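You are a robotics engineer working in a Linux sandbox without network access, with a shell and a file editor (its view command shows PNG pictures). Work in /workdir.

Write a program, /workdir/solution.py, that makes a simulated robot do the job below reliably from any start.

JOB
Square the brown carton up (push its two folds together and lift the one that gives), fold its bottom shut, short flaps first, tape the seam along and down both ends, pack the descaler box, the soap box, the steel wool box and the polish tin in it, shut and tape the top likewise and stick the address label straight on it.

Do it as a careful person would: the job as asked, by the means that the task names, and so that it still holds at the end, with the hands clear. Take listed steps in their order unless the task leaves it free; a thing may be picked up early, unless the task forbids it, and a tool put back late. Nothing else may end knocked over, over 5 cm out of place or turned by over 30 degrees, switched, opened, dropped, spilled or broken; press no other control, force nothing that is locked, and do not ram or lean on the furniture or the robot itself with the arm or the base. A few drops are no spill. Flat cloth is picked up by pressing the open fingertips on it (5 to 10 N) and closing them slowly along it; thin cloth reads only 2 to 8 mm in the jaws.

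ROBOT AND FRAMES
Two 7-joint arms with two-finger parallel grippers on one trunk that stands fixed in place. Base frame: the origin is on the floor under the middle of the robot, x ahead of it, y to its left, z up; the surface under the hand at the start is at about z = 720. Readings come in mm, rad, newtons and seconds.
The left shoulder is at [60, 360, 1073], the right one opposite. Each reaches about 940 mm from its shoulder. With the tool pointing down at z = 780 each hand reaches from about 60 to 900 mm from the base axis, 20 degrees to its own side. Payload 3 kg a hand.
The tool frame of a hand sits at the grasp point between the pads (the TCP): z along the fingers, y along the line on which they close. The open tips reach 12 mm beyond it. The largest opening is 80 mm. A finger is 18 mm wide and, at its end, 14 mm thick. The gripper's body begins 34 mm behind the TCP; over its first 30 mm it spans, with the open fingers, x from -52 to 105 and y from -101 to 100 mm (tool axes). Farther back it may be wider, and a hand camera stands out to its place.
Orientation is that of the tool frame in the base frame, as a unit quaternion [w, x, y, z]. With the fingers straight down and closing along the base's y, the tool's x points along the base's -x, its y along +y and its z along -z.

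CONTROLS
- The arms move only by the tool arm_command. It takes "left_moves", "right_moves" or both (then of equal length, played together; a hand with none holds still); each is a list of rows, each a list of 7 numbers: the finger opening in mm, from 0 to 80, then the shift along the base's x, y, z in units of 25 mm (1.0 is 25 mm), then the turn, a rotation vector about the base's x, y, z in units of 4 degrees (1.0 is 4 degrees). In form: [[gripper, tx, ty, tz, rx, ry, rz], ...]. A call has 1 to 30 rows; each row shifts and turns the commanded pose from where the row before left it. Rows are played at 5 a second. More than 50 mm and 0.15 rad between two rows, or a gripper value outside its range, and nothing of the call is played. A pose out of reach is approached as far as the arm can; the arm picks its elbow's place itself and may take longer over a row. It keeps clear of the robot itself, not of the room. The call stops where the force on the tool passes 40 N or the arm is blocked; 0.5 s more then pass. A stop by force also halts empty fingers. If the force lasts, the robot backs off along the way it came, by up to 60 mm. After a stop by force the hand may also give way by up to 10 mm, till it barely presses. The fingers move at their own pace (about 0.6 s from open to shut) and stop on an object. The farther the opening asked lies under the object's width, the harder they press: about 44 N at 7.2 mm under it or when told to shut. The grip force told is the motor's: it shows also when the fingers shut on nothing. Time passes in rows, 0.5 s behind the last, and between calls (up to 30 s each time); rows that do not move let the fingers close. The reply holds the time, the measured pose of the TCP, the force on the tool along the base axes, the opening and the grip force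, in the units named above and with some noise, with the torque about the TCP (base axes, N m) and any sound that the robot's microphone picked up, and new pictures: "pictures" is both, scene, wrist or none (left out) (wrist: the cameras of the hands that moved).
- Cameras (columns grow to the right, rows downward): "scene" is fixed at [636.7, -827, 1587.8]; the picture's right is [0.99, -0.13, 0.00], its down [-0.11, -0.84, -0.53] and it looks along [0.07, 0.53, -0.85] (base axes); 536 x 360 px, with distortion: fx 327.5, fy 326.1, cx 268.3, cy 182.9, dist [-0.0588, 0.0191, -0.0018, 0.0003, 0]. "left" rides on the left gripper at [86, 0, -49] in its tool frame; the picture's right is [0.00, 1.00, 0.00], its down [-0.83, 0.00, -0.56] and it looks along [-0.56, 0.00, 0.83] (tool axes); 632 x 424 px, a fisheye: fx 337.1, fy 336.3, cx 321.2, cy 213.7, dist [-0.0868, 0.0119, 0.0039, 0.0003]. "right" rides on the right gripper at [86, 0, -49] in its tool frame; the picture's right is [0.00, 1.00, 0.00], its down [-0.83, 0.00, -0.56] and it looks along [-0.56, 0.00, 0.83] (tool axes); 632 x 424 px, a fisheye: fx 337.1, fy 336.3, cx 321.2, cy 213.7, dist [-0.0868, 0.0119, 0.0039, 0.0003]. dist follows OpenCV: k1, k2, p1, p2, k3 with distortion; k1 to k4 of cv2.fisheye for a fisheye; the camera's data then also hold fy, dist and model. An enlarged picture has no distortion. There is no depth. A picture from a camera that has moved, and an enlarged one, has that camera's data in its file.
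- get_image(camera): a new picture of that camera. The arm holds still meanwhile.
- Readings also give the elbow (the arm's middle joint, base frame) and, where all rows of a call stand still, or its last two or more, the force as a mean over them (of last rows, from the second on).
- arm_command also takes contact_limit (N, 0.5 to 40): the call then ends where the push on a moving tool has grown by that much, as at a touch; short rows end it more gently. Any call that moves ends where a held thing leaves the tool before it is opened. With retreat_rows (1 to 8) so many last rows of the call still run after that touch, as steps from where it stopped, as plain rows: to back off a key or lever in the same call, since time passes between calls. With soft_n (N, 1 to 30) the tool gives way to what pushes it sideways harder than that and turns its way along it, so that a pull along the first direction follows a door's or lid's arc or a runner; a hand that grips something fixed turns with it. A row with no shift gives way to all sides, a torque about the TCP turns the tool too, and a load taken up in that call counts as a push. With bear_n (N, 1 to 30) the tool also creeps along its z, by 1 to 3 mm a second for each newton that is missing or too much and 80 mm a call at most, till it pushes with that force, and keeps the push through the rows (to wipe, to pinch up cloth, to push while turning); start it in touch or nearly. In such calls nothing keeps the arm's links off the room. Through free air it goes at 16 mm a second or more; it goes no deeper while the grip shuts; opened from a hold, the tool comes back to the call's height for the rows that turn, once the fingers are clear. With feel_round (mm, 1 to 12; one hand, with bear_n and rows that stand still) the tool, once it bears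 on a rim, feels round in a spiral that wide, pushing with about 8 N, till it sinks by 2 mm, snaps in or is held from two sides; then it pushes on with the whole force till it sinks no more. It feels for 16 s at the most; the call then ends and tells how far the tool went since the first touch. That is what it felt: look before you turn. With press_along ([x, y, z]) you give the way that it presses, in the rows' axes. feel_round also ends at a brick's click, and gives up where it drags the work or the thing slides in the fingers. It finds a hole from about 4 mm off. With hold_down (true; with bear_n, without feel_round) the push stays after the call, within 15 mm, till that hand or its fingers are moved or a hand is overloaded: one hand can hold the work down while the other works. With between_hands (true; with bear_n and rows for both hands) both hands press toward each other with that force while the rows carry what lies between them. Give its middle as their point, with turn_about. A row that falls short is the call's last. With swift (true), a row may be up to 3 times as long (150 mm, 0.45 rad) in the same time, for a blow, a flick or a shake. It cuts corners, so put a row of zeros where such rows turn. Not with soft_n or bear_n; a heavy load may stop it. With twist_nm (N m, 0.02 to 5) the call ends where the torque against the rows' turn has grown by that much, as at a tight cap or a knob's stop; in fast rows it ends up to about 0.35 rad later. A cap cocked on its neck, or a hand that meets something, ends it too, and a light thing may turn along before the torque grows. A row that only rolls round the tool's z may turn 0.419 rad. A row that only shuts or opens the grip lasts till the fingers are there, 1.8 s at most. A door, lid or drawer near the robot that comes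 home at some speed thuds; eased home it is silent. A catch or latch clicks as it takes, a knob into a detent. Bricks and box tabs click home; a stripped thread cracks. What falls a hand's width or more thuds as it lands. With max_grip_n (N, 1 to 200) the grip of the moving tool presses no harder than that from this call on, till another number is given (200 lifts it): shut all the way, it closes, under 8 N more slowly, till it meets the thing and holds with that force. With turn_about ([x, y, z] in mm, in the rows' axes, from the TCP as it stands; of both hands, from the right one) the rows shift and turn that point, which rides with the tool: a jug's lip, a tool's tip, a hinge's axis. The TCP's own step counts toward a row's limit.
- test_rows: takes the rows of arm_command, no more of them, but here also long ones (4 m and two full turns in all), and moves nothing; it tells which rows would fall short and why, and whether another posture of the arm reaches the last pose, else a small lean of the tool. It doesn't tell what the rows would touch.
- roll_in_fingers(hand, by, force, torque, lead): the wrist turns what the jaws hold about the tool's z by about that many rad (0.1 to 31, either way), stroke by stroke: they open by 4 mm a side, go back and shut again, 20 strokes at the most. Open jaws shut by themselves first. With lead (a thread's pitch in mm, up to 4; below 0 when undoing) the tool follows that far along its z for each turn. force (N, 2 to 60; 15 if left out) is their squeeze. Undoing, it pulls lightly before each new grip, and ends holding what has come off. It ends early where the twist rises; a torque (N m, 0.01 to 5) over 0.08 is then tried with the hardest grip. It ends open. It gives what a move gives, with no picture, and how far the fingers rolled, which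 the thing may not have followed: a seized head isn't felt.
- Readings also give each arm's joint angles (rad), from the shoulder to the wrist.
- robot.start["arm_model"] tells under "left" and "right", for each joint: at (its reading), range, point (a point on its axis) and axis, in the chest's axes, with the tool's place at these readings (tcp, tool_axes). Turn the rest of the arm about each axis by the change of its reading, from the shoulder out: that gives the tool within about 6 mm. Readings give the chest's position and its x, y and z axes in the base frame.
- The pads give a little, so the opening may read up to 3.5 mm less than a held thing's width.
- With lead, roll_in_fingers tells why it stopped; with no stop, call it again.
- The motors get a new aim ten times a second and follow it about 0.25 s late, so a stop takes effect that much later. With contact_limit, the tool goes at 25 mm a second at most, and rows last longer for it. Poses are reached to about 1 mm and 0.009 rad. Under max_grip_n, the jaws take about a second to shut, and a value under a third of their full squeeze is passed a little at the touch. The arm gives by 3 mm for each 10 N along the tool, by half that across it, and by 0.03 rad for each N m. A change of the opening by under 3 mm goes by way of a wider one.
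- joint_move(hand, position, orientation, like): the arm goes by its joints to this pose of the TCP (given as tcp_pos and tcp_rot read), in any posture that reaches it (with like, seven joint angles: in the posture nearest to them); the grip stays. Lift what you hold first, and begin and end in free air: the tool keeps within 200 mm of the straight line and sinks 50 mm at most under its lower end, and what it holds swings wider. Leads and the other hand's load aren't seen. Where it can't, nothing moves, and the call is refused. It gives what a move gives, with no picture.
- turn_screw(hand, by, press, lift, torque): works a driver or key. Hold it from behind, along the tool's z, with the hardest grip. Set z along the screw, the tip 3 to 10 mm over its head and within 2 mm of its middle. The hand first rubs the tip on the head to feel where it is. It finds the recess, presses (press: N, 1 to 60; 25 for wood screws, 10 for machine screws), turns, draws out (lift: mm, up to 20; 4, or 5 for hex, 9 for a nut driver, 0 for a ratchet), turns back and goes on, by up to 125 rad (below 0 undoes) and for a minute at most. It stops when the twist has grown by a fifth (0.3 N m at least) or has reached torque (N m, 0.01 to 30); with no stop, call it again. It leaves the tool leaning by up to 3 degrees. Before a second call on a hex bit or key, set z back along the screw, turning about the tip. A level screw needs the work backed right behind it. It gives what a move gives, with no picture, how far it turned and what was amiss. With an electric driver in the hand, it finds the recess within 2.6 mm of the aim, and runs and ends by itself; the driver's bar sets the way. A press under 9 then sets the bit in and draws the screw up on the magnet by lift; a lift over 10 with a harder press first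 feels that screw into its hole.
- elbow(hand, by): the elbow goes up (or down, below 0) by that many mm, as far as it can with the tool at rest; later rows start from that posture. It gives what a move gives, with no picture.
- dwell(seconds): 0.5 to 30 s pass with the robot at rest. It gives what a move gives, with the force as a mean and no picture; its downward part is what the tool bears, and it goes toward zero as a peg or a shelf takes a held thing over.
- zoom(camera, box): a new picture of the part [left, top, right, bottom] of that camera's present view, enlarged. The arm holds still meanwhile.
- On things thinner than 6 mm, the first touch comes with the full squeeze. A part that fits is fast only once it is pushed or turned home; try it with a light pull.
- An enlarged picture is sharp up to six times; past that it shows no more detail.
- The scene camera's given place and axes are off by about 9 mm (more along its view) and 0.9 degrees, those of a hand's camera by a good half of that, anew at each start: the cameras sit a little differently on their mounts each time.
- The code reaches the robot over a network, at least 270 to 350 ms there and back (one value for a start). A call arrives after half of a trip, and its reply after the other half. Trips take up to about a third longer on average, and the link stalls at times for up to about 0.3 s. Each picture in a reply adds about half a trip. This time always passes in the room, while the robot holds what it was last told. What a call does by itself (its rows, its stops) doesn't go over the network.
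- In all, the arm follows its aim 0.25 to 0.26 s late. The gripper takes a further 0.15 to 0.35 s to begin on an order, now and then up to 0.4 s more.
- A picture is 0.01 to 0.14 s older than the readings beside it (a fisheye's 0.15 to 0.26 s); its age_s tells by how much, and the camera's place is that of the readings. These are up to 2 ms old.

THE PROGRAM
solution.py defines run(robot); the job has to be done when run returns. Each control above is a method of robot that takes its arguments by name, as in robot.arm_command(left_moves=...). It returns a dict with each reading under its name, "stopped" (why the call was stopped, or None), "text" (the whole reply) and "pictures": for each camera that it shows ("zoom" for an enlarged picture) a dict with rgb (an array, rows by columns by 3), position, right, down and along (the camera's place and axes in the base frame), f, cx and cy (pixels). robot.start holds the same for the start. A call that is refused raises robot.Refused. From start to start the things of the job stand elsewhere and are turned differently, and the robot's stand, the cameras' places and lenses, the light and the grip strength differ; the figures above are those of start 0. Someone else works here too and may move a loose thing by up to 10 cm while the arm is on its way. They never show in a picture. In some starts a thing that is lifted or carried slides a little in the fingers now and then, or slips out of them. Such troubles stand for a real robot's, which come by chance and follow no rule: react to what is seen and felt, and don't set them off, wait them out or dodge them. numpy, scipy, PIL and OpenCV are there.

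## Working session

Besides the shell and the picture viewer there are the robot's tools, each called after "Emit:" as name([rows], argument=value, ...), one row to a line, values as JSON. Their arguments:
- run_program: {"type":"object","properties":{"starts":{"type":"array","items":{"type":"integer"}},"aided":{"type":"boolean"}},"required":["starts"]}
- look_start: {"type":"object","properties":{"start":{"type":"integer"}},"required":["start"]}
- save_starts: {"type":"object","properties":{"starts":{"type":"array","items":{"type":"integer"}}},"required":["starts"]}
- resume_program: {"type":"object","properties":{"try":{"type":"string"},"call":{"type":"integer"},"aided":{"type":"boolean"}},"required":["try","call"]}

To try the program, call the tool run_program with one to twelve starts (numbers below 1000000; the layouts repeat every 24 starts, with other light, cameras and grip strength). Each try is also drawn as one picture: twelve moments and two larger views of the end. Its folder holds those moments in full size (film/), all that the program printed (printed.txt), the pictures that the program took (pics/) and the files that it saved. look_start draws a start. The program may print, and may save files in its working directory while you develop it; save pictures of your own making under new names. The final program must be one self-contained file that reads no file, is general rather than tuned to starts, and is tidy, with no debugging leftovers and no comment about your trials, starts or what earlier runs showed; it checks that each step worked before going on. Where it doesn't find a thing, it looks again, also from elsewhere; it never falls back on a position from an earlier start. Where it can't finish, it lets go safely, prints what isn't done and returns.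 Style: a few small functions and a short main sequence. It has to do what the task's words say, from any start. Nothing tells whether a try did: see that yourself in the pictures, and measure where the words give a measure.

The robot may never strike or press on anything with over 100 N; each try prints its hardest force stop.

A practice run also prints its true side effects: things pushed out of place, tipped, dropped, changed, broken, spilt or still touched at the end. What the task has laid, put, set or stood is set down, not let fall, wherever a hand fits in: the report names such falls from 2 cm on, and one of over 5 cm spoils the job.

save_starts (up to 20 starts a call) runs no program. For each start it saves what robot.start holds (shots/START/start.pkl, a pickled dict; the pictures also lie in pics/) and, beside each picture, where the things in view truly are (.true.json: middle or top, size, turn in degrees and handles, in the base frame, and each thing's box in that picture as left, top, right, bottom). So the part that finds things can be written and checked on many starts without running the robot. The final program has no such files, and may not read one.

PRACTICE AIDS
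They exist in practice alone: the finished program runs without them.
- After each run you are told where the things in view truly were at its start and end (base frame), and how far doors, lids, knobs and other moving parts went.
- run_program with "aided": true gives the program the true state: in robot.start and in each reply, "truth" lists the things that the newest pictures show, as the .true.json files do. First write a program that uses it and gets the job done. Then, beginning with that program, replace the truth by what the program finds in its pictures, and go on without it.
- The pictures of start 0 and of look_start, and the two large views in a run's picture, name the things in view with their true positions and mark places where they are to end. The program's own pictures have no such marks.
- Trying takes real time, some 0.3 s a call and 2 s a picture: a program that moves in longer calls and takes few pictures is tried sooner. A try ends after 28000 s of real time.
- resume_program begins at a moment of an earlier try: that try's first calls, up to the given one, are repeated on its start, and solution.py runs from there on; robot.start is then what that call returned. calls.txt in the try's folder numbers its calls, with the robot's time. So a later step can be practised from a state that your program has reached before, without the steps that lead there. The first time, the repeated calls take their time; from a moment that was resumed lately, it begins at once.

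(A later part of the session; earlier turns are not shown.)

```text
truly, parts that move: brown carton front bottom flap turns from 90 (shut) to 0 (open) degrees: 0 at the start, 0 to 0 on the way, 0 at the end; brown carton left bottom flap turns from 90 (shut) to 0 (open) degrees: 0 at the start, 0 to 0 on the way, 0 at the end; brown carton back bottom flap turns from 90 (shut) to 0 (open) degrees: 0 at the start, 0 to 0 on the way, 0 at the end; brown carton left wall turns from 90 (shut) to 0 (open) degrees: 2 at the start, 2 to 2 on the way, 2 at the end; brown carton back wall turns from 90 (shut) to 0 (open) degrees: 178 at the start, 178 to 178 on the way, 178 at the end; brown carton right wall turns from 90 (shut) to 0 (open) degrees: 2 at the start, 2 to 2 on the way, 2 at the end; brown carton left top flap turns from 90 (shut) to 0 (open) degrees: 0 at the start, 0 to 0 on the way, 0 at the end; brown carton front top flap turns from 90 (shut) to 0 (open) degrees: 0 at the start, 0 to 0 on the way, 0 at the end
[2] v l [ 641.5   58.9 1098.4] F [0.1 0.5 0.2] M [0.0, -0.02, -0.01] g 79.8 q [0.12, 0.53, 0.45, 1.26, -0.09, 1.61, 0.55]
[2] v r [ 640.  -349.1 1099. ] F [-0.9  0.9  0. ] M [0.03, -0.02, -0.02] g 79.9 q [-0.07, 0.25, 0.1, 1.63, -0.02, 1.52, 0.04]
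[3] v l [ 599.7  201.4 1032.1] F [ 0.6  0.6 -0.2] M [0.03, -0.01, 0.0] g 79.8 q [-0.09, 0.09, 0.38, 2.07, -0.04, 1.0, 0.32]
[3] v r [ 621.1 -599.4 1100.8] F [-0.3 -0.1  0.3] M [0.04, 0.0, 0.0] g 79.9 q [-0.32, 0.34, -0.07, 1.5, -0.07, 1.55, -0.37]
[4] v l [ 699.   129.9 1049.6] F [-0.4 -0.4  0.2] M [-0.02, -0.01, 0.04] g 79.8 q [-0.11, 0.48, 0.57, 1.54, -0.28, 1.2, -1.07]
[4] v r [ 699.3 -421.1 1048.8] F [ 0.1  0.4 -0.2] M [0.02, 0.02, 0.01] g 79.9 q [-0.28, 0.31, 0.2, 1.72, -0.07, 1.12, -1.62]
[5] v l [ 661.4   60.  1000. ] F [0.2 0.7 0.8] M [0.01, -0.01, 0.01] g 79.8 q [0.18, 0.46, 0.34, 1.64, -0.17, 1.07, 0.56]
[5] v r [ 641.5 -420.8 1000.6] F [-0.3  0.1  0.5] M [-0.03, 0.01, -0.01] g 79.9 q [-0.15, 0.18, 0.05, 2.02, -0.01, 0.94, -0.1]
[6] v l [ 680.6   99.6 1051.5] F [-0.2 -0.6 -0.8] M [0.01, 0.0, -0.01] g 79.8 q [0.32, 0.4, 0.09, 1.58, -0.04, 1.17, 2.0]
[6] v r [ 700.5 -328.8 1050.9] F [1.2 0.  0.1] M [0.0, -0.01, 0.01] g 79.9 q [0.09, 0.3, -0.04, 1.72, 0.01, 1.13, 1.61]

start 6: the program ran to its end; ended at 19 s after 6 calls; force stops 0; side effects: none; picture: runs/054_start6/film.png
truly, at the start (base frame, mm): brown carton middle [747.0, -272.0, 722.0], turned -97.0 degrees; descaler box middle [701.0, -45.0, 751.0], turned -98.0 degrees; brown carton inside top [702.0, -267.0, 808.0], turned -97.0 degrees; soap box middle [717.0, 64.0, 742.0], turned -98.0 degrees; steel wool box middle [610.0, -31.0, 747.0], turned -98.0 degrees; polish tin middle [626.0, 78.0, 741.0], turned 172.0 degrees; address label middle [852.0, 66.0, 795.0], turned -94.0 degrees; brown carton front bottom flap middle [654.0, -261.0, 722.0], turned to 0.0 degrees (shut 90.0, open 0.0); brown carton back bottom flap middle [634.0, -430.0, 732.0], turned to 0.0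 degrees (shut 90.0, open 0.0); brown carton left bottom flap middle [662.0, -227.0, 729.0], turned to 0.0 degrees (shut 90.0, open 0.0); brown carton right bottom flap middle [633.0, -466.0, 725.0], turned to -0.0 degrees (shut 90.0, open 0.0); brown carton back wall middle [727.0, -441.0, 732.0], turned to 178.0 degrees (shut 90.0, open 0.0); brown carton left wall middle [751.0, -238.0, 729.0], turned to 2.0 degrees (shut 90.0, open 0.0); grey board middle [664.0, 16.0, 723.0], turned 172.0 degrees; brown carton right wall middle [723.0, -476.0, 725.0], turned to 2.0 degrees (shut 90.0, open 0.0); brown carton left top flap middle [840.0, -248.0, 729.0], turned to 0.0 degrees (shut 90.0, open 0.0)
truly, at the end (base frame, mm): brown carton middle [747.0, -272.0, 722.0], turned -97.0 degrees; descaler box middle [701.0, -45.0, 751.0], turned -98.0 degrees; brown carton inside top [702.0, -267.0, 808.0], turned -97.0 degrees; soap box middle [717.0, 64.0, 742.0], turned -98.0 degrees; steel wool box middle [610.0, -31.0, 747.0], turned -98.0 degrees; polish tin middle [626.0, 78.0, 741.0], turned 172.0 degrees; address label middle [852.0, 66.0, 795.0], turned -94.0 degrees; grey board middle [664.0, 16.0, 723.0], turned 172.0 degrees; brown carton left wall middle [751.0, -238.0, 729.0], turned to 2.0 degrees (shut 90.0, open 0.0); brown carton back wall middle [727.0, -441.0, 732.0], turned to 178.0 degrees (shut 90.0, open 0.0); brown carton front bottom flap middle [654.0, -261.0, 722.0], turned to 0.0 degrees (shut 90.0, open 0.0); brown carton left bottom flap middle [662.0, -227.0, 729.0], turned to 0.0 degrees (shut 90.0, open 0.0); brown carton back bottom flap middle [634.0, -430.0, 732.0], turned to 0.0 degrees (shut 90.0, open 0.0); label feeder middle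 [878.0, 64.0, 757.0], turned -94.0 degrees; brown carton right wall middle [723.0, -476.0, 725.0], turned to 2.0 degrees (shut 90.0, open 0.0); brown carton right bottom flap middle [633.0, -466.0, 725.0], turned to -0.0 degrees (shut 90.0, open 0.0)
truly, parts that move: brown carton front bottom flap turns from 90 (shut) to 0 (open) degrees: 0 at the start, 0 to 0 on the way, 0 at the end; brown carton back bottom flap turns from 90 (shut) to 0 (open) degrees: 0 at the start, 0 to 0 on the way, 0 at the end; brown carton left bottom flap turns from 90 (shut) to 0 (open) degrees: 0 at the start, 0 to 0 on the way, 0 at the end; brown carton right bottom flap turns from 90 (shut) to 0 (open) degrees: -0 at the start, -0 to -0 on the way, -0 at the end; brown carton back wall turns from 90 (shut) to 0 (open) degrees: 178 at the start, 178 to 178 on the way, 178 at the end; brown carton left wall turns from 90 (shut) to 0 (open) degrees: 2 at the start, 2 to 2 on the way, 2 at the end; brown carton right wall turns from 90 (shut) to 0 (open) degrees: 2 at the start, 2 to 2 on the way, 2 at the end; brown carton left top flap turns from 90 (shut) to 0 (open) degrees: 0 at the start, 0 to 0 on the way, 0 at the end
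[2] v l [ 641.1   61.5 1098.8] F [0.3 0.  0.4] M [0.02, 0.04, 0.04] g 80.1 q [0.38, 0.5, 0.08, 1.26, 0.08, 1.62, 0.45]
[2] v r [ 640.1 -349.8 1099.5] F [0.4 0.  0.2] M [-0.01, 0.02, 0.02] g 79.8 q [0.02, 0.25, -0.01, 1.63, 0.01, 1.53, 0.01]
[3] v l [ 598.9  199.8 1031.2] F [0.1 0.1 0.2] M [0.0, -0.01, -0.01] g 80.1 q [0.28, 0.08, 0.01, 2.07, -0.0, 0.99, 0.29]
[3] v r [ 620.2 -600.9 1098.9] F [-0.2  0.9 -0.1] M [-0.01, 0.0, 0.05] g 79.8 q [-0.23, 0.34, -0.17, 1.51, -0.04, 1.54, -0.4]
[4] v l [ 699.3  128.8 1050.5] F [ 0.2 -0.5  0.2] M [0.02, 0.05, 0.03] g 80.1 q [0.2, 0.43, 0.18, 1.54, -0.08, 1.18, -1.18]
[4] v r [ 699.1 -419.1 1050.5] F [ 0.1  0.6 -0.3] M [0.03, 0.01, 0.0] g 79.8 q [-0.19, 0.3, 0.11, 1.72, -0.03, 1.12, -1.64]
[5] v l [ 659.2   60.6 1000.4] F [-1.3  0.2 -0.2] M [-0.01, -0.02, -0.03] g 80.1 q [0.46, 0.43, -0.0, 1.66, 0.0, 1.05, 0.47]
[5] v r [ 639.5 -419.5 1000. ] F [ 0.8 -0.6  0.6] M [-0.06, 0.02, 0.01] g 79.8 q [-0.06, 0.18, -0.04, 2.03, 0.01, 0.94, -0.1]
[6] v l [ 680.4  100.5 1048.9] F [ 0.   0.6 -0.3] M [0.01, 0.0, 0.02] g 80.1 q [0.59, 0.41, -0.23, 1.58, 0.1, 1.17, 1.91]
[6] v r [ 700.1 -329.9 1050.5] F [-0.3 -0.2  1.3] M [0.0, -0.03, 0.0] g 79.8 q [0.16, 0.3, -0.12, 1.72, 0.04, 1.13, 1.59]

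start 8: the program ran to its end; ended at 19 s after 6 calls; force stops 0; side effects: none; picture: runs/054_start8/film.png
truly, at the start (base frame, mm): brown carton middle [684.0, -276.0, 722.0], turned -67.0 degrees; descaler box middle [734.0, 75.0, 751.0], turned -5.0 degrees; brown carton inside top [643.0, -294.0, 808.0], turned -67.0 degrees; soap box middle [625.0, 84.0, 742.0], turned -5.0 degrees; steel wool box middle [727.0, -17.0, 747.0], turned -5.0 degrees; polish tin middle [617.0, -8.0, 741.0], turned -95.0 degrees; address label middle [864.0, 68.0, 795.0], turned -89.0 degrees; brown carton back bottom flap middle [664.0, -469.0, 732.0], turned to 0.0 degrees (shut 90.0, open 0.0); orange t-shirt middle [678.0, 315.0, 751.0]; brown carton front bottom flap middle [597.0, -313.0, 722.0], turned to 0.0 degrees (shut 90.0, open 0.0); brown carton left bottom flap middle [587.0, -279.0, 729.0], turned to 0.0 degrees (shut 90.0, open 0.0); brown carton right bottom flap middle [682.0, -500.0, 725.0], turned to -0.0 degrees (shut 90.0, open 0.0); grey board middle [676.0, 34.0, 723.0], turned -95.0 degrees; brown carton back wall middle [750.0, -432.0, 732.0], turned to 178.0 degrees (shut 90.0, open 0.0); brown carton left wall middle [670.0, -244.0, 729.0], turned to 2.0 degrees (shut 90.0, open 0.0); wash basket middle [800.0, 305.0, 762.0], turned -90.0 degrees
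truly, at the end (base frame, mm): brown carton middle [684.0, -276.0, 722.0], turned -67.0 degrees; descaler box middle [734.0, 75.0, 751.0], turned -5.0 degrees; brown carton inside top [643.0, -294.0, 808.0], turned -67.0 degrees; soap box middle [625.0, 84.0, 742.0], turned -5.0 degrees; steel wool box middle [727.0, -17.0, 747.0], turned -5.0 degrees; polish tin middle [617.0, -8.0, 741.0], turned -95.0 degrees; address label middle [864.0, 68.0, 795.0], turned -89.0 degrees; grey board middle [676.0, 34.0, 723.0], turned -95.0 degrees; brown carton left wall middle [670.0, -244.0, 729.0], turned to 2.0 degrees (shut 90.0, open 0.0); brown carton back wall middle [750.0, -432.0, 732.0], turned to 178.0 degrees (shut 90.0, open 0.0); brown carton front bottom flap middle [597.0, -313.0, 722.0], turned to 0.0 degrees (shut 90.0, open 0.0); brown carton left bottom flap middle [587.0, -279.0, 729.0], turned to 0.0 degrees (shut 90.0, open 0.0); brown carton left top flap middle [753.0, -208.0, 729.0], turned to 0.0 degrees (shut 90.0, open 0.0); brown carton front top flap middle [770.0, -239.0, 722.0], turned to 0.0 degrees (shut 90.0, open 0.0); brown carton back bottom flap middle [664.0, -469.0, 732.0], turned to 0.0 degrees (shut 90.0, open 0.0); brown carton back top flap middle [837.0, -395.0, 732.0], turned to 0.0 degrees (shut 90.0, open 0.0)
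truly, parts that move: brown carton back bottom flap turns from 90 (shut) to 0 (open) degrees: 0 at the start, 0 to 0 on the way, 0 at the end; brown carton front bottom flap turns from 90 (shut) to 0 (open) degrees: 0 at the start, 0 to 0 on the way, 0 at the end; brown carton left bottom flap turns from 90 (shut) to 0 (open) degrees: 0 at the start, 0 to 0 on the way, 0 at the end; brown carton right bottom flap turns from 90 (shut) to 0 (open) degrees: -0 at the start, -0 to -0 on the way, -0 at the end; brown carton back wall turns from 90 (shut) to 0 (open) degrees: 178 at the start, 178 to 178 on the way, 178 at the end; brown carton left wall turns from 90 (shut) to 0 (open) degrees: 2 at the start, 2 to 2 on the way, 2 at the end; brown carton left top flap turns from 90 (shut) to 0 (open) degrees: 0 at the start, 0 to 0 on the way, 0 at the end; brown carton front top flap turns from 90 (shut) to 0 (open) degrees: 0 at the start, 0 to 0 on the way, 0 at the end
[2] v l [ 639.6   58.9 1099.3] F [ 0.1 -1.2 -0.1] M [0.02, 0.03, 0.0] g 79.9 q [0.32, 0.5, 0.18, 1.26, 0.04, 1.62, 0.48]
[2] v r [ 639.4 -349.6 1100.1] F [-0.6 -0.2  0.8] M [-0.03, -0.02, -0.01] g 80.1 q [-0.05, 0.25, 0.08, 1.63, -0.01, 1.53, 0.02]
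[3] v l [ 599.2  200.5 1031. ] F [ 0.3  0.2 -0.5] M [0.01, 0.03, 0.0] g 79.9 q [0.19, 0.08, 0.1, 2.07, -0.01, 0.98, 0.29]
[3] v r [ 621.1 -600.1 1099.7] F [0.2 0.  0. ] M [0.0, -0.05, 0.03] g 80.1 q [-0.3, 0.34, -0.09, 1.5, -0.07, 1.54, -0.37]
[4] v l [ 700.9  130.1 1049.8] F [ 0.1 -0.2  0.5] M [0.02, -0.01, 0.02] g 79.9 q [0.13, 0.44, 0.26, 1.53, -0.12, 1.19, -1.16]
[4] v r [ 699.8 -420.  1050.5] F [-0.1  0.2  0.2] M [0.04, -0.01, 0.0] g 80.1 q [-0.26, 0.31, 0.18, 1.71, -0.06, 1.13, -1.63]
[5] v l [ 659.9   59.9 1001.2] F [-0.2  0.   0.5] M [-0.02, -0.01, -0.01] g 79.9 q [0.4, 0.44, 0.07, 1.65, -0.03, 1.05, 0.48]
[5] v r [ 640.1 -420.2 1000.3] F [-0.7  0.4  0.6] M [-0.01, 0.02, 0.0] g 80.1 q [-0.13, 0.18, 0.03, 2.03, -0.0, 0.94, -0.1]
[6] v l [ 679.8  100.6 1050. ] F [-0.4  0.2  0.8] M [0.01, 0.02, 0.02] g 79.9 q [0.53, 0.4, -0.16, 1.58, 0.07, 1.16, 1.93]
[6] v r [ 700.1 -329.8 1049. ] F [-0.1  0.2 -0.1] M [-0.04, 0.01, 0.03] g 80.1 q [0.1, 0.3, -0.06, 1.72, 0.02, 1.13, 1.61]

start 9: the program ran to its end; ended at 18 s after 6 calls; force stops 0; side effects: none; picture: runs/054_start9/film.png
truly, at the start (base frame, mm): brown carton middle [755.0, -222.0, 722.0], turned -84.0 degrees; descaler box middle [737.0, 139.0, 751.0], turned -5.0 degrees; brown carton inside top [710.0, -227.0, 808.0], turned -84.0 degrees; soap box middle [627.0, 148.0, 742.0], turned -5.0 degrees; steel wool box middle [729.0, 48.0, 747.0], turned -5.0 degrees; polish tin middle [620.0, 56.0, 741.0], turned -95.0 degrees; address label middle [857.0, 102.0, 795.0], turned -89.0 degrees; brown carton front bottom flap middle [661.0, -232.0, 722.0], turned to 0.0 degrees (shut 90.0, open 0.0); brown carton left bottom flap middle [661.0, -197.0, 729.0], turned to 0.0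 degrees (shut 90.0, open 0.0); orange t-shirt middle [678.0, 365.0, 751.0]; grey board middle [678.0, 99.0, 723.0], turned -95.0 degrees; brown carton back bottom flap middle [680.0, -401.0, 732.0], turned to 0.0 degrees (shut 90.0, open 0.0); brown carton right bottom flap middle [687.0, -435.0, 725.0], turned to -0.0 degrees (shut 90.0, open 0.0); wash basket middle [800.0, 355.0, 762.0], turned -90.0 degrees; brown carton left wall middle [751.0, -187.0, 729.0], turned to 2.0 degrees (shut 90.0, open 0.0); brown carton back wall middle [773.0, -391.0, 732.0], turned to 178.0 degrees (shut 90.0, open 0.0)
truly, at the end (base frame, mm): brown carton middle [755.0, -222.0, 722.0], turned -84.0 degrees; descaler box middle [737.0, 139.0, 751.0], turned -5.0 degrees; brown carton inside top [710.0, -227.0, 808.0], turned -84.0 degrees; soap box middle [627.0, 148.0, 742.0], turned -5.0 degrees; steel wool box middle [729.0, 48.0, 747.0], turned -5.0 degrees; polish tin middle [620.0, 56.0, 741.0], turned -95.0 degrees; address label middle [857.0, 102.0, 795.0], turned -89.0 degrees; brown carton back bottom flap middle [680.0, -401.0, 732.0], turned to 0.0 degrees (shut 90.0, open 0.0); grey board middle [678.0, 99.0, 723.0], turned -95.0 degrees; brown carton back wall middle [773.0, -391.0, 732.0], turned to 178.0 degrees (shut 90.0, open 0.0); brown carton right bottom flap middle [687.0, -435.0, 725.0], turned to -0.0 degrees (shut 90.0, open 0.0); brown carton front bottom flap middle [661.0, -232.0, 722.0], turned to 0.0 degrees (shut 90.0, open 0.0); brown carton left bottom flap middle [661.0, -197.0, 729.0], turned to 0.0 degrees (shut 90.0, open 0.0); brown carton left wall middle [751.0, -187.0, 729.0], turned to 2.0 degrees (shut 90.0, open 0.0); label feeder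 middle [883.0, 102.0, 757.0], turned -89.0 degrees; brown carton back top flap middle [866.0, -381.0, 732.0], turned to 0.0 degrees (shut 90.0, open 0.0)
truly, parts that move: brown carton front bottom flap turns from 90 (shut) to 0 (open) degrees: 0 at the start, 0 to 0 on the way, 0 at the end; brown carton left bottom flap turns from 90 (shut) to 0 (open) degrees: 0 at the start, 0 to 0 on the way, 0 at the end; brown carton back bottom flap turns from 90 (shut) to 0 (open) degrees: 0 at the start, 0 to 0 on the way, 0 at the end; brown carton right bottom flap turns from 90 (shut) to 0 (open) degrees: -0 at the start, -0 to -0 on the way, -0 at the end; brown carton left wall turns from 90 (shut) to 0 (open) degrees: 2 at the start, 2 to 2 on the way, 2 at the end; brown carton back wall turns from 90 (shut) to 0 (open) degrees: 178 at the start, 178 to 178 on the way, 178 at the end; brown carton back top flap turns from 90 (shut) to 0 (open) degrees: 0 at the start, 0 to 0 on the way, 0 at the end
[2] v l [ 640.8   60.5 1099.8] F [-0.2 -1.7  0.1] M [0.03, -0.02, 0.0] g 80.0 q [0.32, 0.5, 0.17, 1.26, 0.04, 1.62, 0.48]
[2] v r [ 639.9 -350.1 1098.5] F [-0.3  0.2  0.2] M [0.04, 0.01, -0.02] g 79.9 q [0.02, 0.25, -0.0, 1.63, 0.0, 1.52, 0.02]
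[3] v l [ 599.2  199.9 1030.3] F [ 0.5  0.  -0.1] M [0.0, -0.02, -0.04] g 80.0 q [0.2, 0.08, 0.09, 2.08, -0.01, 0.98, 0.29]
[3] v r [ 620.2 -599.3 1100.4] F [-0.7 -0.2  0.2] M [0.01, 0.03, -0.02] g 79.9 q [-0.24, 0.34, -0.16, 1.51, -0.04, 1.54, -0.39]
[4] v l [ 699.9  129.6 1049.2] F [-0.6  0.2  0.5] M [-0.04, -0.02, 0.0] g 80.0 q [0.14, 0.44, 0.25, 1.54, -0.11, 1.18, -1.16]
[4] v r [ 699.3 -420.5 1049.7] F [ 1.2 -0.2  0.2] M [0.01, 0.0, 0.01] g 79.9 q [-0.2, 0.3, 0.12, 1.72, -0.04, 1.12, -1.65]
[5] v l [659.8  60.8 999.7] F [ 0.6  0.1 -0.4] M [-0.03, 0.03, 0.01] g 80.0 q [0.41, 0.44, 0.07, 1.65, -0.03, 1.06, 0.48]
[5] v r [ 640.7 -421.  1001.2] F [ 0.9 -0.3  0.4] M [0.01, -0.02, -0.01] g 79.9 q [-0.07, 0.18, -0.04, 2.03, 0.0, 0.93, -0.11]
[6] v l [ 681.3   99.9 1050.6] F [ 0.  -0.2  0.6] M [0.0, -0.03, 0.02] g 80.0 q [0.53, 0.41, -0.16, 1.57, 0.07, 1.18, 1.93]
[6] v r [ 699.  -329.8 1049.7] F [ 0.  -0.3  0.5] M [0.01, -0.03, 0.0] g 79.9 q [0.15, 0.3, -0.12, 1.74, 0.04, 1.11, 1.6]

start 11: the program ran to its end; ended at 19 s after 6 calls; force stops 0; side effects: none; picture: runs/054_start11/film.png
truly, at the start (base frame, mm): brown carton middle [716.0, -372.0, 722.0], turned -108.0 degrees; descaler box middle [741.0, -46.0, 751.0], turned 12.0 degrees; brown carton inside top [674.0, -358.0, 808.0], turned -108.0 degrees; soap box middle [633.0, -69.0, 742.0], turned 12.0 degrees; steel wool box middle [760.0, -137.0, 747.0], turned 12.0 degrees; polish tin middle [652.0, -159.0, 741.0], turned -78.0 degrees; address label middle [893.0, -43.0, 795.0], turned -113.0 degrees; orange t-shirt middle [678.0, 215.0, 751.0]; grey board middle [696.0, -102.0, 723.0], turned -78.0 degrees; brown carton back bottom flap middle [574.0, -504.0, 732.0],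 turned to 0.0 degrees (shut 90.0, open 0.0); brown carton front bottom flap middle [627.0, -343.0, 722.0], turned to 0.0 degrees (shut 90.0, open 0.0); brown carton right bottom flap middle [567.0, -539.0, 725.0], turned to -0.0 degrees (shut 90.0, open 0.0); brown carton left bottom flap middle [641.0, -310.0, 729.0], turned to 0.0 degrees (shut 90.0, open 0.0); brown carton back wall middle [663.0, -533.0, 732.0], turned to 178.0 degrees (shut 90.0, open 0.0); wash basket middle [800.0, 205.0, 762.0], turned -90.0 degrees
truly, at the end (base frame, mm): descaler box middle [741.0, -46.0, 751.0], turned 12.0 degrees; brown carton inside top [674.0, -358.0, 808.0], turned -108.0 degrees; soap box middle [633.0, -69.0, 742.0], turned 12.0 degrees; steel wool box middle [760.0, -137.0, 747.0], turned 12.0 degrees; polish tin middle [652.0, -159.0, 741.0], turned -78.0 degrees; address label middle [893.0, -43.0, 795.0], turned -113.0 degrees; orange t-shirt middle [678.0, 215.0, 751.0]; brown carton left wall middle [727.0, -338.0, 729.0], turned to 2.0 degrees (shut 90.0, open 0.0); brown carton left bottom flap middle [641.0, -310.0, 729.0], turned to 0.0 degrees (shut 90.0, open 0.0); brown carton front bottom flap middle [627.0, -343.0, 722.0], turned to 0.0 degrees (shut 90.0, open 0.0); brown carton left top flap middle [812.0, -366.0, 729.0], turned to 0.0 degrees (shut 90.0, open 0.0); wash basket middle [800.0, 205.0, 762.0], turned -90.0 degrees; brown carton front top flap middle [805.0, -401.0, 722.0], turned to 0.0 degrees (shut 90.0, open 0.0); brown carton back wall middle [663.0, -533.0, 732.0], turned to 178.0 degrees (shut 90.0, open 0.0); brown carton back bottom flap middle [574.0, -504.0, 732.0], turned to 0.0 degrees (shut 90.0, open 0.0); grey board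 middle [696.0, -102.0, 723.0], turned -78.0 degrees
truly, parts that move: brown carton back bottom flap turns from 90 (shut) to 0 (open) degrees: 0 at the start, 0 to 0 on the way, 0 at the end; brown carton front bottom flap turns from 90 (shut) to 0 (open) degrees: 0 at the start, 0 to 0 on the way, 0 at the end; brown carton right bottom flap turns from 90 (shut) to 0 (open) degrees: -0 at the start, -0 to -0 on the way, -0 at the end; brown carton left bottom flap turns from 90 (shut) to 0 (open) degrees: 0 at the start, 0 to 0 on the way, 0 at the end; brown carton back wall turns from 90 (shut) to 0 (open) degrees: 178 at the start, 178 to 178 on the way, 178 at the end; brown carton left wall turns from 90 (shut) to 0 (open) degrees: 2 at the start, 2 to 2 on the way, 2 at the end; brown carton left top flap turns from 90 (shut) to 0 (open) degrees: 0 at the start, 0 to 0 on the way, 0 at the end; brown carton front top flap turns from 90 (shut) to 0 (open) degrees: 0 at the start, 0 to 0 on the way, 0 at the end
[2] v l [ 638.4   59.6 1099.2] F [ 0.6  0.5 -0.3] M [-0.03, 0.0, 0.01] g 80.1 q [0.38, 0.49, 0.09, 1.28, 0.08, 1.61, 0.45]
[2] v r [ 640.3 -350.6 1098.5] F [0.1 0.2 0.8] M [-0.02, 0.04, 0.01] g 79.9 q [-0.02, 0.25, 0.03, 1.63, -0.0, 1.52, 0.02]
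[3] v l [ 598.7  201.8 1031.2] F [-0.3 -1.  -0.2] M [-0.02, -0.01, 0.02] g 80.1 q [0.28, 0.08, 0.01, 2.07, 0.0, 0.99, 0.28]
[3] v r [ 619.4 -601.5 1101.6] F [-0.4  0.4 -0.1] M [0.04, -0.04, 0.0] g 79.9 q [-0.26, 0.34, -0.13, 1.51, -0.06, 1.54, -0.39]
[4] v l [ 700.7  128.7 1050.3] F [-0.6  0.8 -0.2] M [0.02, 0.02, 0.01] g 80.1 q [0.2, 0.44, 0.18, 1.52, -0.08, 1.19, -1.18]
[4] v r [ 700.3 -418.3 1049.2] F [-0.5 -0.7 -0.9] M [0.01, -0.01, -0.02] g 79.9 q [-0.22, 0.31, 0.14, 1.72, -0.04, 1.12, -1.63]
[5] v l [660.7  61.5 999.8] F [-0.6 -0.2 -0.3] M [-0.01, -0.01, 0.02] g 80.1 q [0.46, 0.44, 0.0, 1.65, -0.0, 1.06, 0.46]
[5] v r [ 639.4 -419.8 1001.1] F [ 0.7  0.4 -0.3] M [-0.01, 0.01, 0.03] g 79.9 q [-0.1, 0.18, -0.01, 2.03, 0.0, 0.93, -0.11]
[6] v l [ 679.3   99.6 1050.3] F [-0.2 -0.8  0. ] M [0.03, 0.0, -0.04] g 80.1 q [0.59, 0.4, -0.23, 1.58, 0.1, 1.17, 1.92]
[6] v r [ 701.1 -329.8 1049.1] F [ 0.  -0.5 -0.1] M [0.03, -0.02, -0.01] g 79.9 q [0.13, 0.3, -0.09, 1.73, 0.03, 1.11, 1.6]

start 12: the program ran to its end; ended at 19 s after 6 calls; force stops 0; side effects: none; picture: runs/054_start12/film.png
truly, at the start (base frame, mm): brown carton middle [709.0, -298.0, 722.0], turned -89.0 degrees; descaler box middle [634.0, -58.0, 751.0], turned -170.0 degrees; brown carton inside top [665.0, -299.0, 808.0], turned -89.0 degrees; soap box middle [743.0, -40.0, 742.0], turned -170.0 degrees; steel wool box middle [619.0, 32.0, 747.0], turned -170.0 degrees; polish tin middle [727.0, 51.0, 741.0], turned 100.0 degrees; address label middle [872.0, 68.0, 795.0], turned -108.0 degrees; brown carton back bottom flap middle [618.0, -470.0, 732.0], turned to 0.0 degrees (shut 90.0, open 0.0); grey board middle [681.0, -5.0, 723.0], turned 100.0 degrees; brown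 carton right bottom flap middle [623.0, -505.0, 725.0], turned to -0.0 degrees (shut 90.0, open 0.0); brown carton front bottom flap middle [615.0, -300.0, 722.0], turned to 0.0 degrees (shut 90.0, open 0.0); brown carton left bottom flap middle [619.0, -265.0, 729.0], turned to 0.0 degrees (shut 90.0, open 0.0); brown carton back wall middle [712.0, -468.0, 732.0], turned to 178.0 degrees (shut 90.0, open 0.0); orange t-shirt middle [678.0, 315.0, 751.0]; brown carton right wall middle [712.0, -504.0, 725.0], turned to 2.0 degrees (shut 90.0, open 0.0); brown carton left wall middle [709.0, -263.0, 729.0], turned to 2.0 degrees (shut 90.0, open 0.0)
truly, at the end (base frame, mm): brown carton middle [709.0, -298.0, 722.0], turned -89.0 degrees; descaler box middle [634.0, -58.0, 751.0], turned -170.0 degrees; brown carton inside top [665.0, -299.0, 808.0], turned -89.0 degrees; soap box middle [743.0, -40.0, 742.0], turned -170.0 degrees; steel wool box middle [619.0, 32.0, 747.0], turned -170.0 degrees; polish tin middle [727.0, 51.0, 741.0], turned 100.0 degrees; address label middle [872.0, 68.0, 795.0], turned -108.0 degrees; brown carton left wall middle [709.0, -263.0, 729.0], turned to 2.0 degrees (shut 90.0, open 0.0); brown carton left bottom flap middle [619.0, -265.0, 729.0], turned to 0.0 degrees (shut 90.0, open 0.0); brown carton front bottom flap middle [615.0, -300.0, 722.0], turned to 0.0 degrees (shut 90.0, open 0.0); brown carton left top flap middle [799.0, -262.0, 729.0], turned to 0.0 degrees (shut 90.0, open 0.0); grey board middle [681.0, -5.0, 723.0], turned 100.0 degrees; brown carton front top flap middle [803.0, -297.0, 722.0], turned to 0.0 degrees (shut 90.0, open 0.0); brown carton back wall middle [712.0, -468.0, 732.0], turned to 178.0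 degrees (shut 90.0, open 0.0); brown carton back bottom flap middle [618.0, -470.0, 732.0], turned to 0.0 degrees (shut 90.0, open 0.0); brown carton back top flap middle [806.0, -467.0, 732.0], turned to 0.0 degrees (shut 90.0, open 0.0)
truly, parts that move: brown carton back bottom flap turns from 90 (shut) to 0 (open) degrees: 0 at the start, 0 to 0 on the way, 0 at the end; brown carton right bottom flap turns from 90 (shut) to 0 (open) degrees: -0 at the start, -0 to -0 on the way, -0 at the end; brown carton front bottom flap turns from 90 (shut) to 0 (open) degrees: 0 at the start, 0 to 0 on the way, 0 at the end; brown carton left bottom flap turns from 90 (shut) to 0 (open) degrees: 0 at the start, 0 to 0 on the way, 0 at the end; brown carton back wall turns from 90 (shut) to 0 (open) degrees: 178 at the start, 178 to 178 on the way, 178 at the end; brown carton right wall turns from 90 (shut) to 0 (open) degrees: 2 at the start, 2 to 2 on the way, 2 at the end; brown carton left wall turns from 90 (shut) to 0 (open) degrees: 2 at the start, 2 to 2 on the way, 2 at the end; brown carton left top flap turns from 90 (shut) to 0 (open) degrees: 0 at the start, 0 to 0 on the way, 0 at the end
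[2] v l [ 640.5   59.7 1100.2] F [ 0.6 -0.1 -0.2] M [0.0, 0.02, 0.03] g 80.0 q [0.35, 0.5, 0.12, 1.26, 0.06, 1.62, 0.47]
[2] v r [ 639.7 -350.4 1100.1] F [-0.2  0.   0.8] M [0.0, -0.02, -0.03] g 80.0 q [-0.05, 0.25, 0.08, 1.63, -0.01, 1.52, 0.03]
[3] v l [ 599.4  200.6 1029.8] F [-0.3 -0.4 -0.3] M [0.01, -0.03, -0.02] g 80.0 q [0.24, 0.09, 0.05, 2.07, -0.0, 0.99, 0.28]
[3] v r [ 620.4 -599.9 1100.2] F [0.2 0.2 0.5] M [0.02, 0.01, -0.04] g 80.0 q [-0.29, 0.34, -0.09, 1.5, -0.07, 1.55, -0.38]
[4] v l [ 700.3  129.6 1050. ] F [ 0.2  0.5 -0.3] M [0.01, 0.01, -0.01] g 80.0 q [0.17, 0.44, 0.21, 1.53, -0.09, 1.19, -1.17]
[4] v r [ 700.1 -418.8 1049.5] F [0.1 0.1 0.1] M [-0.03, 0.0, 0.03] g 80.0 q [-0.25, 0.31, 0.18, 1.72, -0.06, 1.12, -1.63]
[5] v l [659.7  59.7 999.3] F [0.8 0.3 0.6] M [-0.01, 0.0, 0.0] g 80.0 q [0.44, 0.44, 0.03, 1.65, -0.02, 1.06, 0.48]
[5] v r [ 639.2 -421.  1000.4] F [0.4 0.4 0.1] M [0.0, 0.01, 0.02] g 80.0 q [-0.13, 0.18, 0.03, 2.03, -0.01, 0.93, -0.1]
[6] v l [ 680.1  100.8 1049.9] F [ 0.   0.  -0.1] M [0.0, 0.0, 0.03] g 80.0 q [0.56, 0.4, -0.2, 1.58, 0.08, 1.17, 1.91]
[6] v r [ 700.8 -329.8 1049.7] F [-0.2  0.7 -0.1] M [-0.01, 0.02, -0.02] g 80.0 q [0.1, 0.3, -0.06, 1.73, 0.02, 1.11, 1.61]

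start 14: the program ran to its end; ended at 18 s after 6 calls; force stops 0; side effects: none; picture: runs/054_start14/film.png
truly, at the start (base frame, mm): brown carton middle [657.0, -255.0, 722.0], turned -89.0 degrees; descaler box middle [663.0, -60.0, 751.0], turned -166.0 degrees; brown carton inside top [612.0, -256.0, 808.0], turned -89.0 degrees; soap box middle [770.0, -34.0, 742.0], turned -166.0 degrees; steel wool box middle [641.0, 29.0, 747.0], turned -166.0 degrees; polish tin middle [748.0, 55.0, 741.0], turned 104.0 degrees; address label middle [892.0, 43.0, 795.0], turned -87.0 degrees; orange t-shirt middle [678.0, 315.0, 751.0]; grey board middle [705.0, -3.0, 723.0], turned 104.0 degrees; brown carton back bottom flap middle [565.0, -426.0, 732.0], turned to 0.0 degrees (shut 90.0, open 0.0); brown carton front bottom flap middle [563.0, -257.0, 722.0], turned to 0.0 degrees (shut 90.0, open 0.0); brown carton left bottom flap middle [567.0, -221.0, 729.0], turned to 0.0 degrees (shut 90.0, open 0.0); wash basket middle [800.0, 305.0, 762.0], turned -90.0 degrees; brown carton right bottom flap middle [570.0, -461.0, 725.0], turned to -0.0 degrees (shut 90.0, open 0.0); brown carton back wall middle [659.0, -425.0, 732.0], turned to 178.0 degrees (shut 90.0, open 0.0); brown carton left wall middle [657.0, -220.0, 729.0], turned to 2.0 degrees (shut 90.0, open 0.0)
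truly, at the end (base frame, mm): brown carton middle [657.0, -255.0, 722.0], turned -89.0 degrees; descaler box middle [663.0, -60.0, 751.0], turned -166.0 degrees; brown carton inside top [612.0, -256.0, 808.0], turned -89.0 degrees; soap box middle [770.0, -34.0, 742.0], turned -166.0 degrees; steel wool box middle [641.0, 29.0, 747.0], turned -166.0 degrees; polish tin middle [748.0, 55.0, 741.0], turned 104.0 degrees; address label middle [892.0, 43.0, 795.0], turned -87.0 degrees; brown carton back wall middle [659.0, -425.0, 732.0], turned to 178.0 degrees (shut 90.0, open 0.0); brown carton back top flap middle [753.0, -424.0, 732.0], turned to 0.0 degrees (shut 90.0, open 0.0); brown carton front top flap middle [751.0, -254.0, 722.0], turned to 0.0 degrees (shut 90.0, open 0.0); brown carton left wall middle [657.0, -220.0, 729.0], turned to 2.0 degrees (shut 90.0, open 0.0); brown carton left top flap middle [747.0, -219.0, 729.0], turned to 0.0 degrees (shut 90.0, open 0.0); grey board middle [705.0, -3.0, 723.0], turned 104.0 degrees; brown carton right wall middle [659.0, -461.0, 725.0], turned to 2.0 degrees (shut 90.0, open 0.0); brown carton right top flap middle [749.0, -459.0, 725.0], turned to -0.0 degrees (shut 90.0, open 0.0); brown carton back bottom flap middle [565.0, -426.0, 732.0], turned to 0.0 degrees (shut 90.0, open 0.0)
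truly, parts that move: brown carton back bottom flap turns from 90 (shut) to 0 (open) degrees: 0 at the start, 0 to 0 on the way, 0 at the end; brown carton front bottom flap turns from 90 (shut) to 0 (open) degrees: 0 at the start, 0 to 0 on the way, 0 at the end; brown carton left bottom flap turns from 90 (shut) to 0 (open) degrees: 0 at the start, 0 to 0 on the way, 0 at the end; brown carton right bottom flap turns from 90 (shut) to 0 (open) degrees: -0 at the start, -0 to -0 on the way, -0 at the end; brown carton back wall turns from 90 (shut) to 0 (open) degrees: 178 at the start, 178 to 178 on the way, 178 at the end; brown carton left wall turns from 90 (shut) to 0 (open) degrees: 2 at the start, 2 to 2 on the way, 2 at the end; brown carton right wall turns from 90 (shut) to 0 (open) degrees: 2 at the start, 2 to 2 on the way, 2 at the end; brown carton back top flap turns from 90 (shut) to 0 (open) degrees: 0 at the start, 0 to 0 on the way, 0 at the end
[2] v l [ 640.4   63.  1100. ] F [ 0.5  0.5 -0.4] M [-0.01, -0.01, 0.01] g 80.0 q [0.35, 0.5, 0.12, 1.27, 0.06, 1.62, 0.46]
[2] v r [ 640.8 -347.9 1101.5] F [0.3 0.1 0.4] M [-0.02, 0.02, -0.02] g 80.3 q [-0.04, 0.25, 0.06, 1.62, -0.01, 1.54, 0.03]
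[3] v l [ 602.   196.2 1032.3] F [-0.1  0.7  0. ] M [0.0, 0.01, -0.01] g 80.0 q [0.25, 0.09, 0.04, 2.06, -0.0, 0.98, 0.3]
[3] v r [ 619.1 -601.8 1100.8] F [-0.7 -0.2  0.2] M [-0.02, 0.01, 0.03] g 80.3 q [-0.28, 0.34, -0.11, 1.51, -0.06, 1.54, -0.39]
[4] v l [ 698.8  129.9 1049.3] F [-1.3 -0.1  0.1] M [0.03, 0.0, 0.01] g 80.0 q [0.18, 0.43, 0.21, 1.54, -0.1, 1.18, -1.17]
[4] v r [ 697.9 -419.6 1046.8] F [ 0.4 -0.4  0.2] M [-0.01, 0.02, -0.01] g 80.3 q [-0.24, 0.3, 0.17, 1.73, -0.05, 1.12, -1.63]
[5] v l [ 662.    61.7 1000.8] F [-0.5 -1.1 -0.6] M [0.01, 0.01, 0.01] g 80.0 q [0.44, 0.44, 0.03, 1.65, -0.01, 1.06, 0.47]
[5] v r [ 641.4 -420.2 1001.8] F [ 0.3  0.2 -0.2] M [0.0, 0.01, 0.01] g 80.3 q [-0.12, 0.18, 0.01, 2.02, -0.0, 0.94, -0.1]
[6] v l [ 680.   100.9 1049.1] F [ 0.   1.2 -0.8] M [0.02, 0.01, -0.02] g 80.0 q [0.56, 0.41, -0.2, 1.57, 0.09, 1.17, 1.92]
[6] v r [ 699.8 -330.  1049.9] F [0.8 0.2 0.6] M [-0.04, -0.02, 0.02] g 80.3 q [0.12, 0.3, -0.08, 1.72, 0.02, 1.12, 1.6]

start 17: the program ran to its end; ended at 20 s after 6 calls; force stops 0; side effects: none; picture: runs/054_start17/film.png
truly, at the start (base frame, mm): brown carton middle [762.0, -387.0, 722.0], turned -116.0 degrees; descaler box middle [772.0, -13.0, 751.0], turned -2.0 degrees; brown carton inside top [722.0, -368.0, 808.0], turned -116.0 degrees; soap box middle [662.0, -8.0, 742.0], turned -2.0 degrees; steel wool box middle [768.0, -105.0, 747.0], turned -2.0 degrees; polish tin middle [659.0, -100.0, 741.0], turned -92.0 degrees; address label middle [902.0, -50.0, 795.0], turned -100.0 degrees; brown carton back bottom flap middle [603.0, -499.0, 732.0], turned to 0.0 degrees (shut 90.0, open 0.0); brown carton right bottom flap middle [592.0, -532.0, 725.0], turned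 to -0.0 degrees (shut 90.0, open 0.0); brown carton front bottom flap middle [677.0, -346.0, 722.0], turned to 0.0 degrees (shut 90.0, open 0.0); brown carton left bottom flap middle [696.0, -316.0, 729.0], turned to 0.0 degrees (shut 90.0, open 0.0); brown carton back wall middle [688.0, -540.0, 732.0], turned to 178.0 degrees (shut 90.0, open 0.0); brown carton right wall middle [673.0, -572.0, 725.0], turned to 2.0 degrees (shut 90.0, open 0.0); brown carton left wall middle [777.0, -355.0, 729.0], turned to 2.0 degrees (shut 90.0, open 0.0)
truly, at the end (base frame, mm): descaler box middle [772.0, -13.0, 751.0], turned -2.0 degrees; brown carton inside top [722.0, -368.0, 808.0], turned -116.0 degrees; soap box middle [662.0, -8.0, 742.0], turned -2.0 degrees; steel wool box middle [768.0, -105.0, 747.0], turned -2.0 degrees; polish tin middle [659.0, -100.0, 741.0], turned -92.0 degrees; address label middle [902.0, -50.0, 795.0], turned -100.0 degrees; orange t-shirt middle [678.0, 215.0, 751.0]; brown carton left bottom flap middle [696.0, -316.0, 729.0], turned to 0.0 degrees (shut 90.0, open 0.0); brown carton front bottom flap middle [677.0, -346.0, 722.0], turned to 0.0 degrees (shut 90.0, open 0.0); brown carton left wall middle [777.0, -355.0, 729.0], turned to 2.0 degrees (shut 90.0, open 0.0); wash basket middle [800.0, 205.0, 762.0], turned -90.0 degrees; brown carton left top flap middle [858.0, -394.0, 729.0], turned to 0.0 degrees (shut 90.0, open 0.0); grey board middle [715.0, -55.0, 723.0], turned -92.0 degrees; brown carton front top flap middle [846.0, -428.0, 722.0], turned to 0.0 degrees (shut 90.0, open 0.0); brown carton back bottom flap middle [603.0, -499.0, 732.0], turned to 0.0 degrees (shut 90.0, open 0.0); brown carton back wall middle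 [688.0, -540.0, 732.0], turned to 178.0 degrees (shut 90.0, open 0.0)
truly, parts that move: brown carton back bottom flap turns from 90 (shut) to 0 (open) degrees: 0 at the start, 0 to 0 on the way, 0 at the end; brown carton right bottom flap turns from 90 (shut) to 0 (open) degrees: -0 at the start, -0 to -0 on the way, -0 at the end; brown carton front bottom flap turns from 90 (shut) to 0 (open) degrees: 0 at the start, 0 to 0 on the way, 0 at the end; brown carton left bottom flap turns from 90 (shut) to 0 (open) degrees: 0 at the start, 0 to 0 on the way, 0 at the end; brown carton back wall turns from 90 (shut) to 0 (open) degrees: 178 at the start, 178 to 178 on the way, 178 at the end; brown carton right wall turns from 90 (shut) to 0 (open) degrees: 2 at the start, 2 to 2 on the way, 2 at the end; brown carton left wall turns from 90 (shut) to 0 (open) degrees: 2 at the start, 2 to 2 on the way, 2 at the end; brown carton right top flap turns from 90 (shut) to 0 (open) degrees: -0 at the start, -0 to -0 on the way, -0 at the end
[2] v l [ 639.3   62.  1100.8] F [ 0.1 -0.8  0.3] M [0.0, 0.0, 0.01] g 79.8 q [0.1, 0.53, 0.47, 1.27, -0.1, 1.61, 0.55]
[2] v r [ 640.  -352.4 1100.5] F [ 0.1 -0.4 -0.8] M [0.01, -0.03, 0.0] g 79.9 q [-0.03, 0.25, 0.05, 1.62, -0.01, 1.53, 0.02]
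[3] v l [ 600.1  195.7 1028.5] F [-0.2 -0.3  0. ] M [0.0, 0.01, 0.01] g 79.8 q [-0.1, 0.1, 0.41, 2.06, -0.05, 0.99, 0.33]
[3] v r [ 620.1 -599.5 1098.2] F [0.  0.4 0.1] M [-0.04, -0.02, -0.03] g 79.9 q [-0.28, 0.34, -0.12, 1.51, -0.06, 1.54, -0.38]
[4] v l [ 700.2  131.  1051. ] F [-0.6 -0.5  0.7] M [0.03, 0.0, -0.02] g 79.8 q [-0.14, 0.49, 0.6, 1.52, -0.29, 1.21, -1.06]
[4] v r [ 701.4 -418.7 1052. ] F [-0.5  0.  -0.2] M [0.0, 0.03, 0.0] g 79.9 q [-0.23, 0.31, 0.16, 1.71, -0.05, 1.13, -1.63]
[5] v l [659.3  61.1 999.9] F [0.4 0.5 0.2] M [-0.01, 0.03, 0.01] g 79.8 q [0.15, 0.46, 0.36, 1.66, -0.18, 1.06, 0.57]
[5] v r [ 639.4 -420.7 1000.7] F [-0.1  0.7  0. ] M [-0.01, 0.05, 0.01] g 79.9 q [-0.11, 0.18, 0.01, 2.03, -0.0, 0.93, -0.1]
[6] v l [ 679.5   99.6 1050.3] F [ 0.6  0.4 -0.4] M [0.04, -0.02, 0.01] g 79.8 q [0.3, 0.4, 0.12, 1.58, -0.05, 1.16, 2.0]
[6] v r [ 700.6 -328.8 1049.1] F [-0.7 -0.3  0. ] M [0.0, 0.0, 0.0] g 79.9 q [0.12, 0.3, -0.08, 1.72, 0.02, 1.12, 1.61]
```

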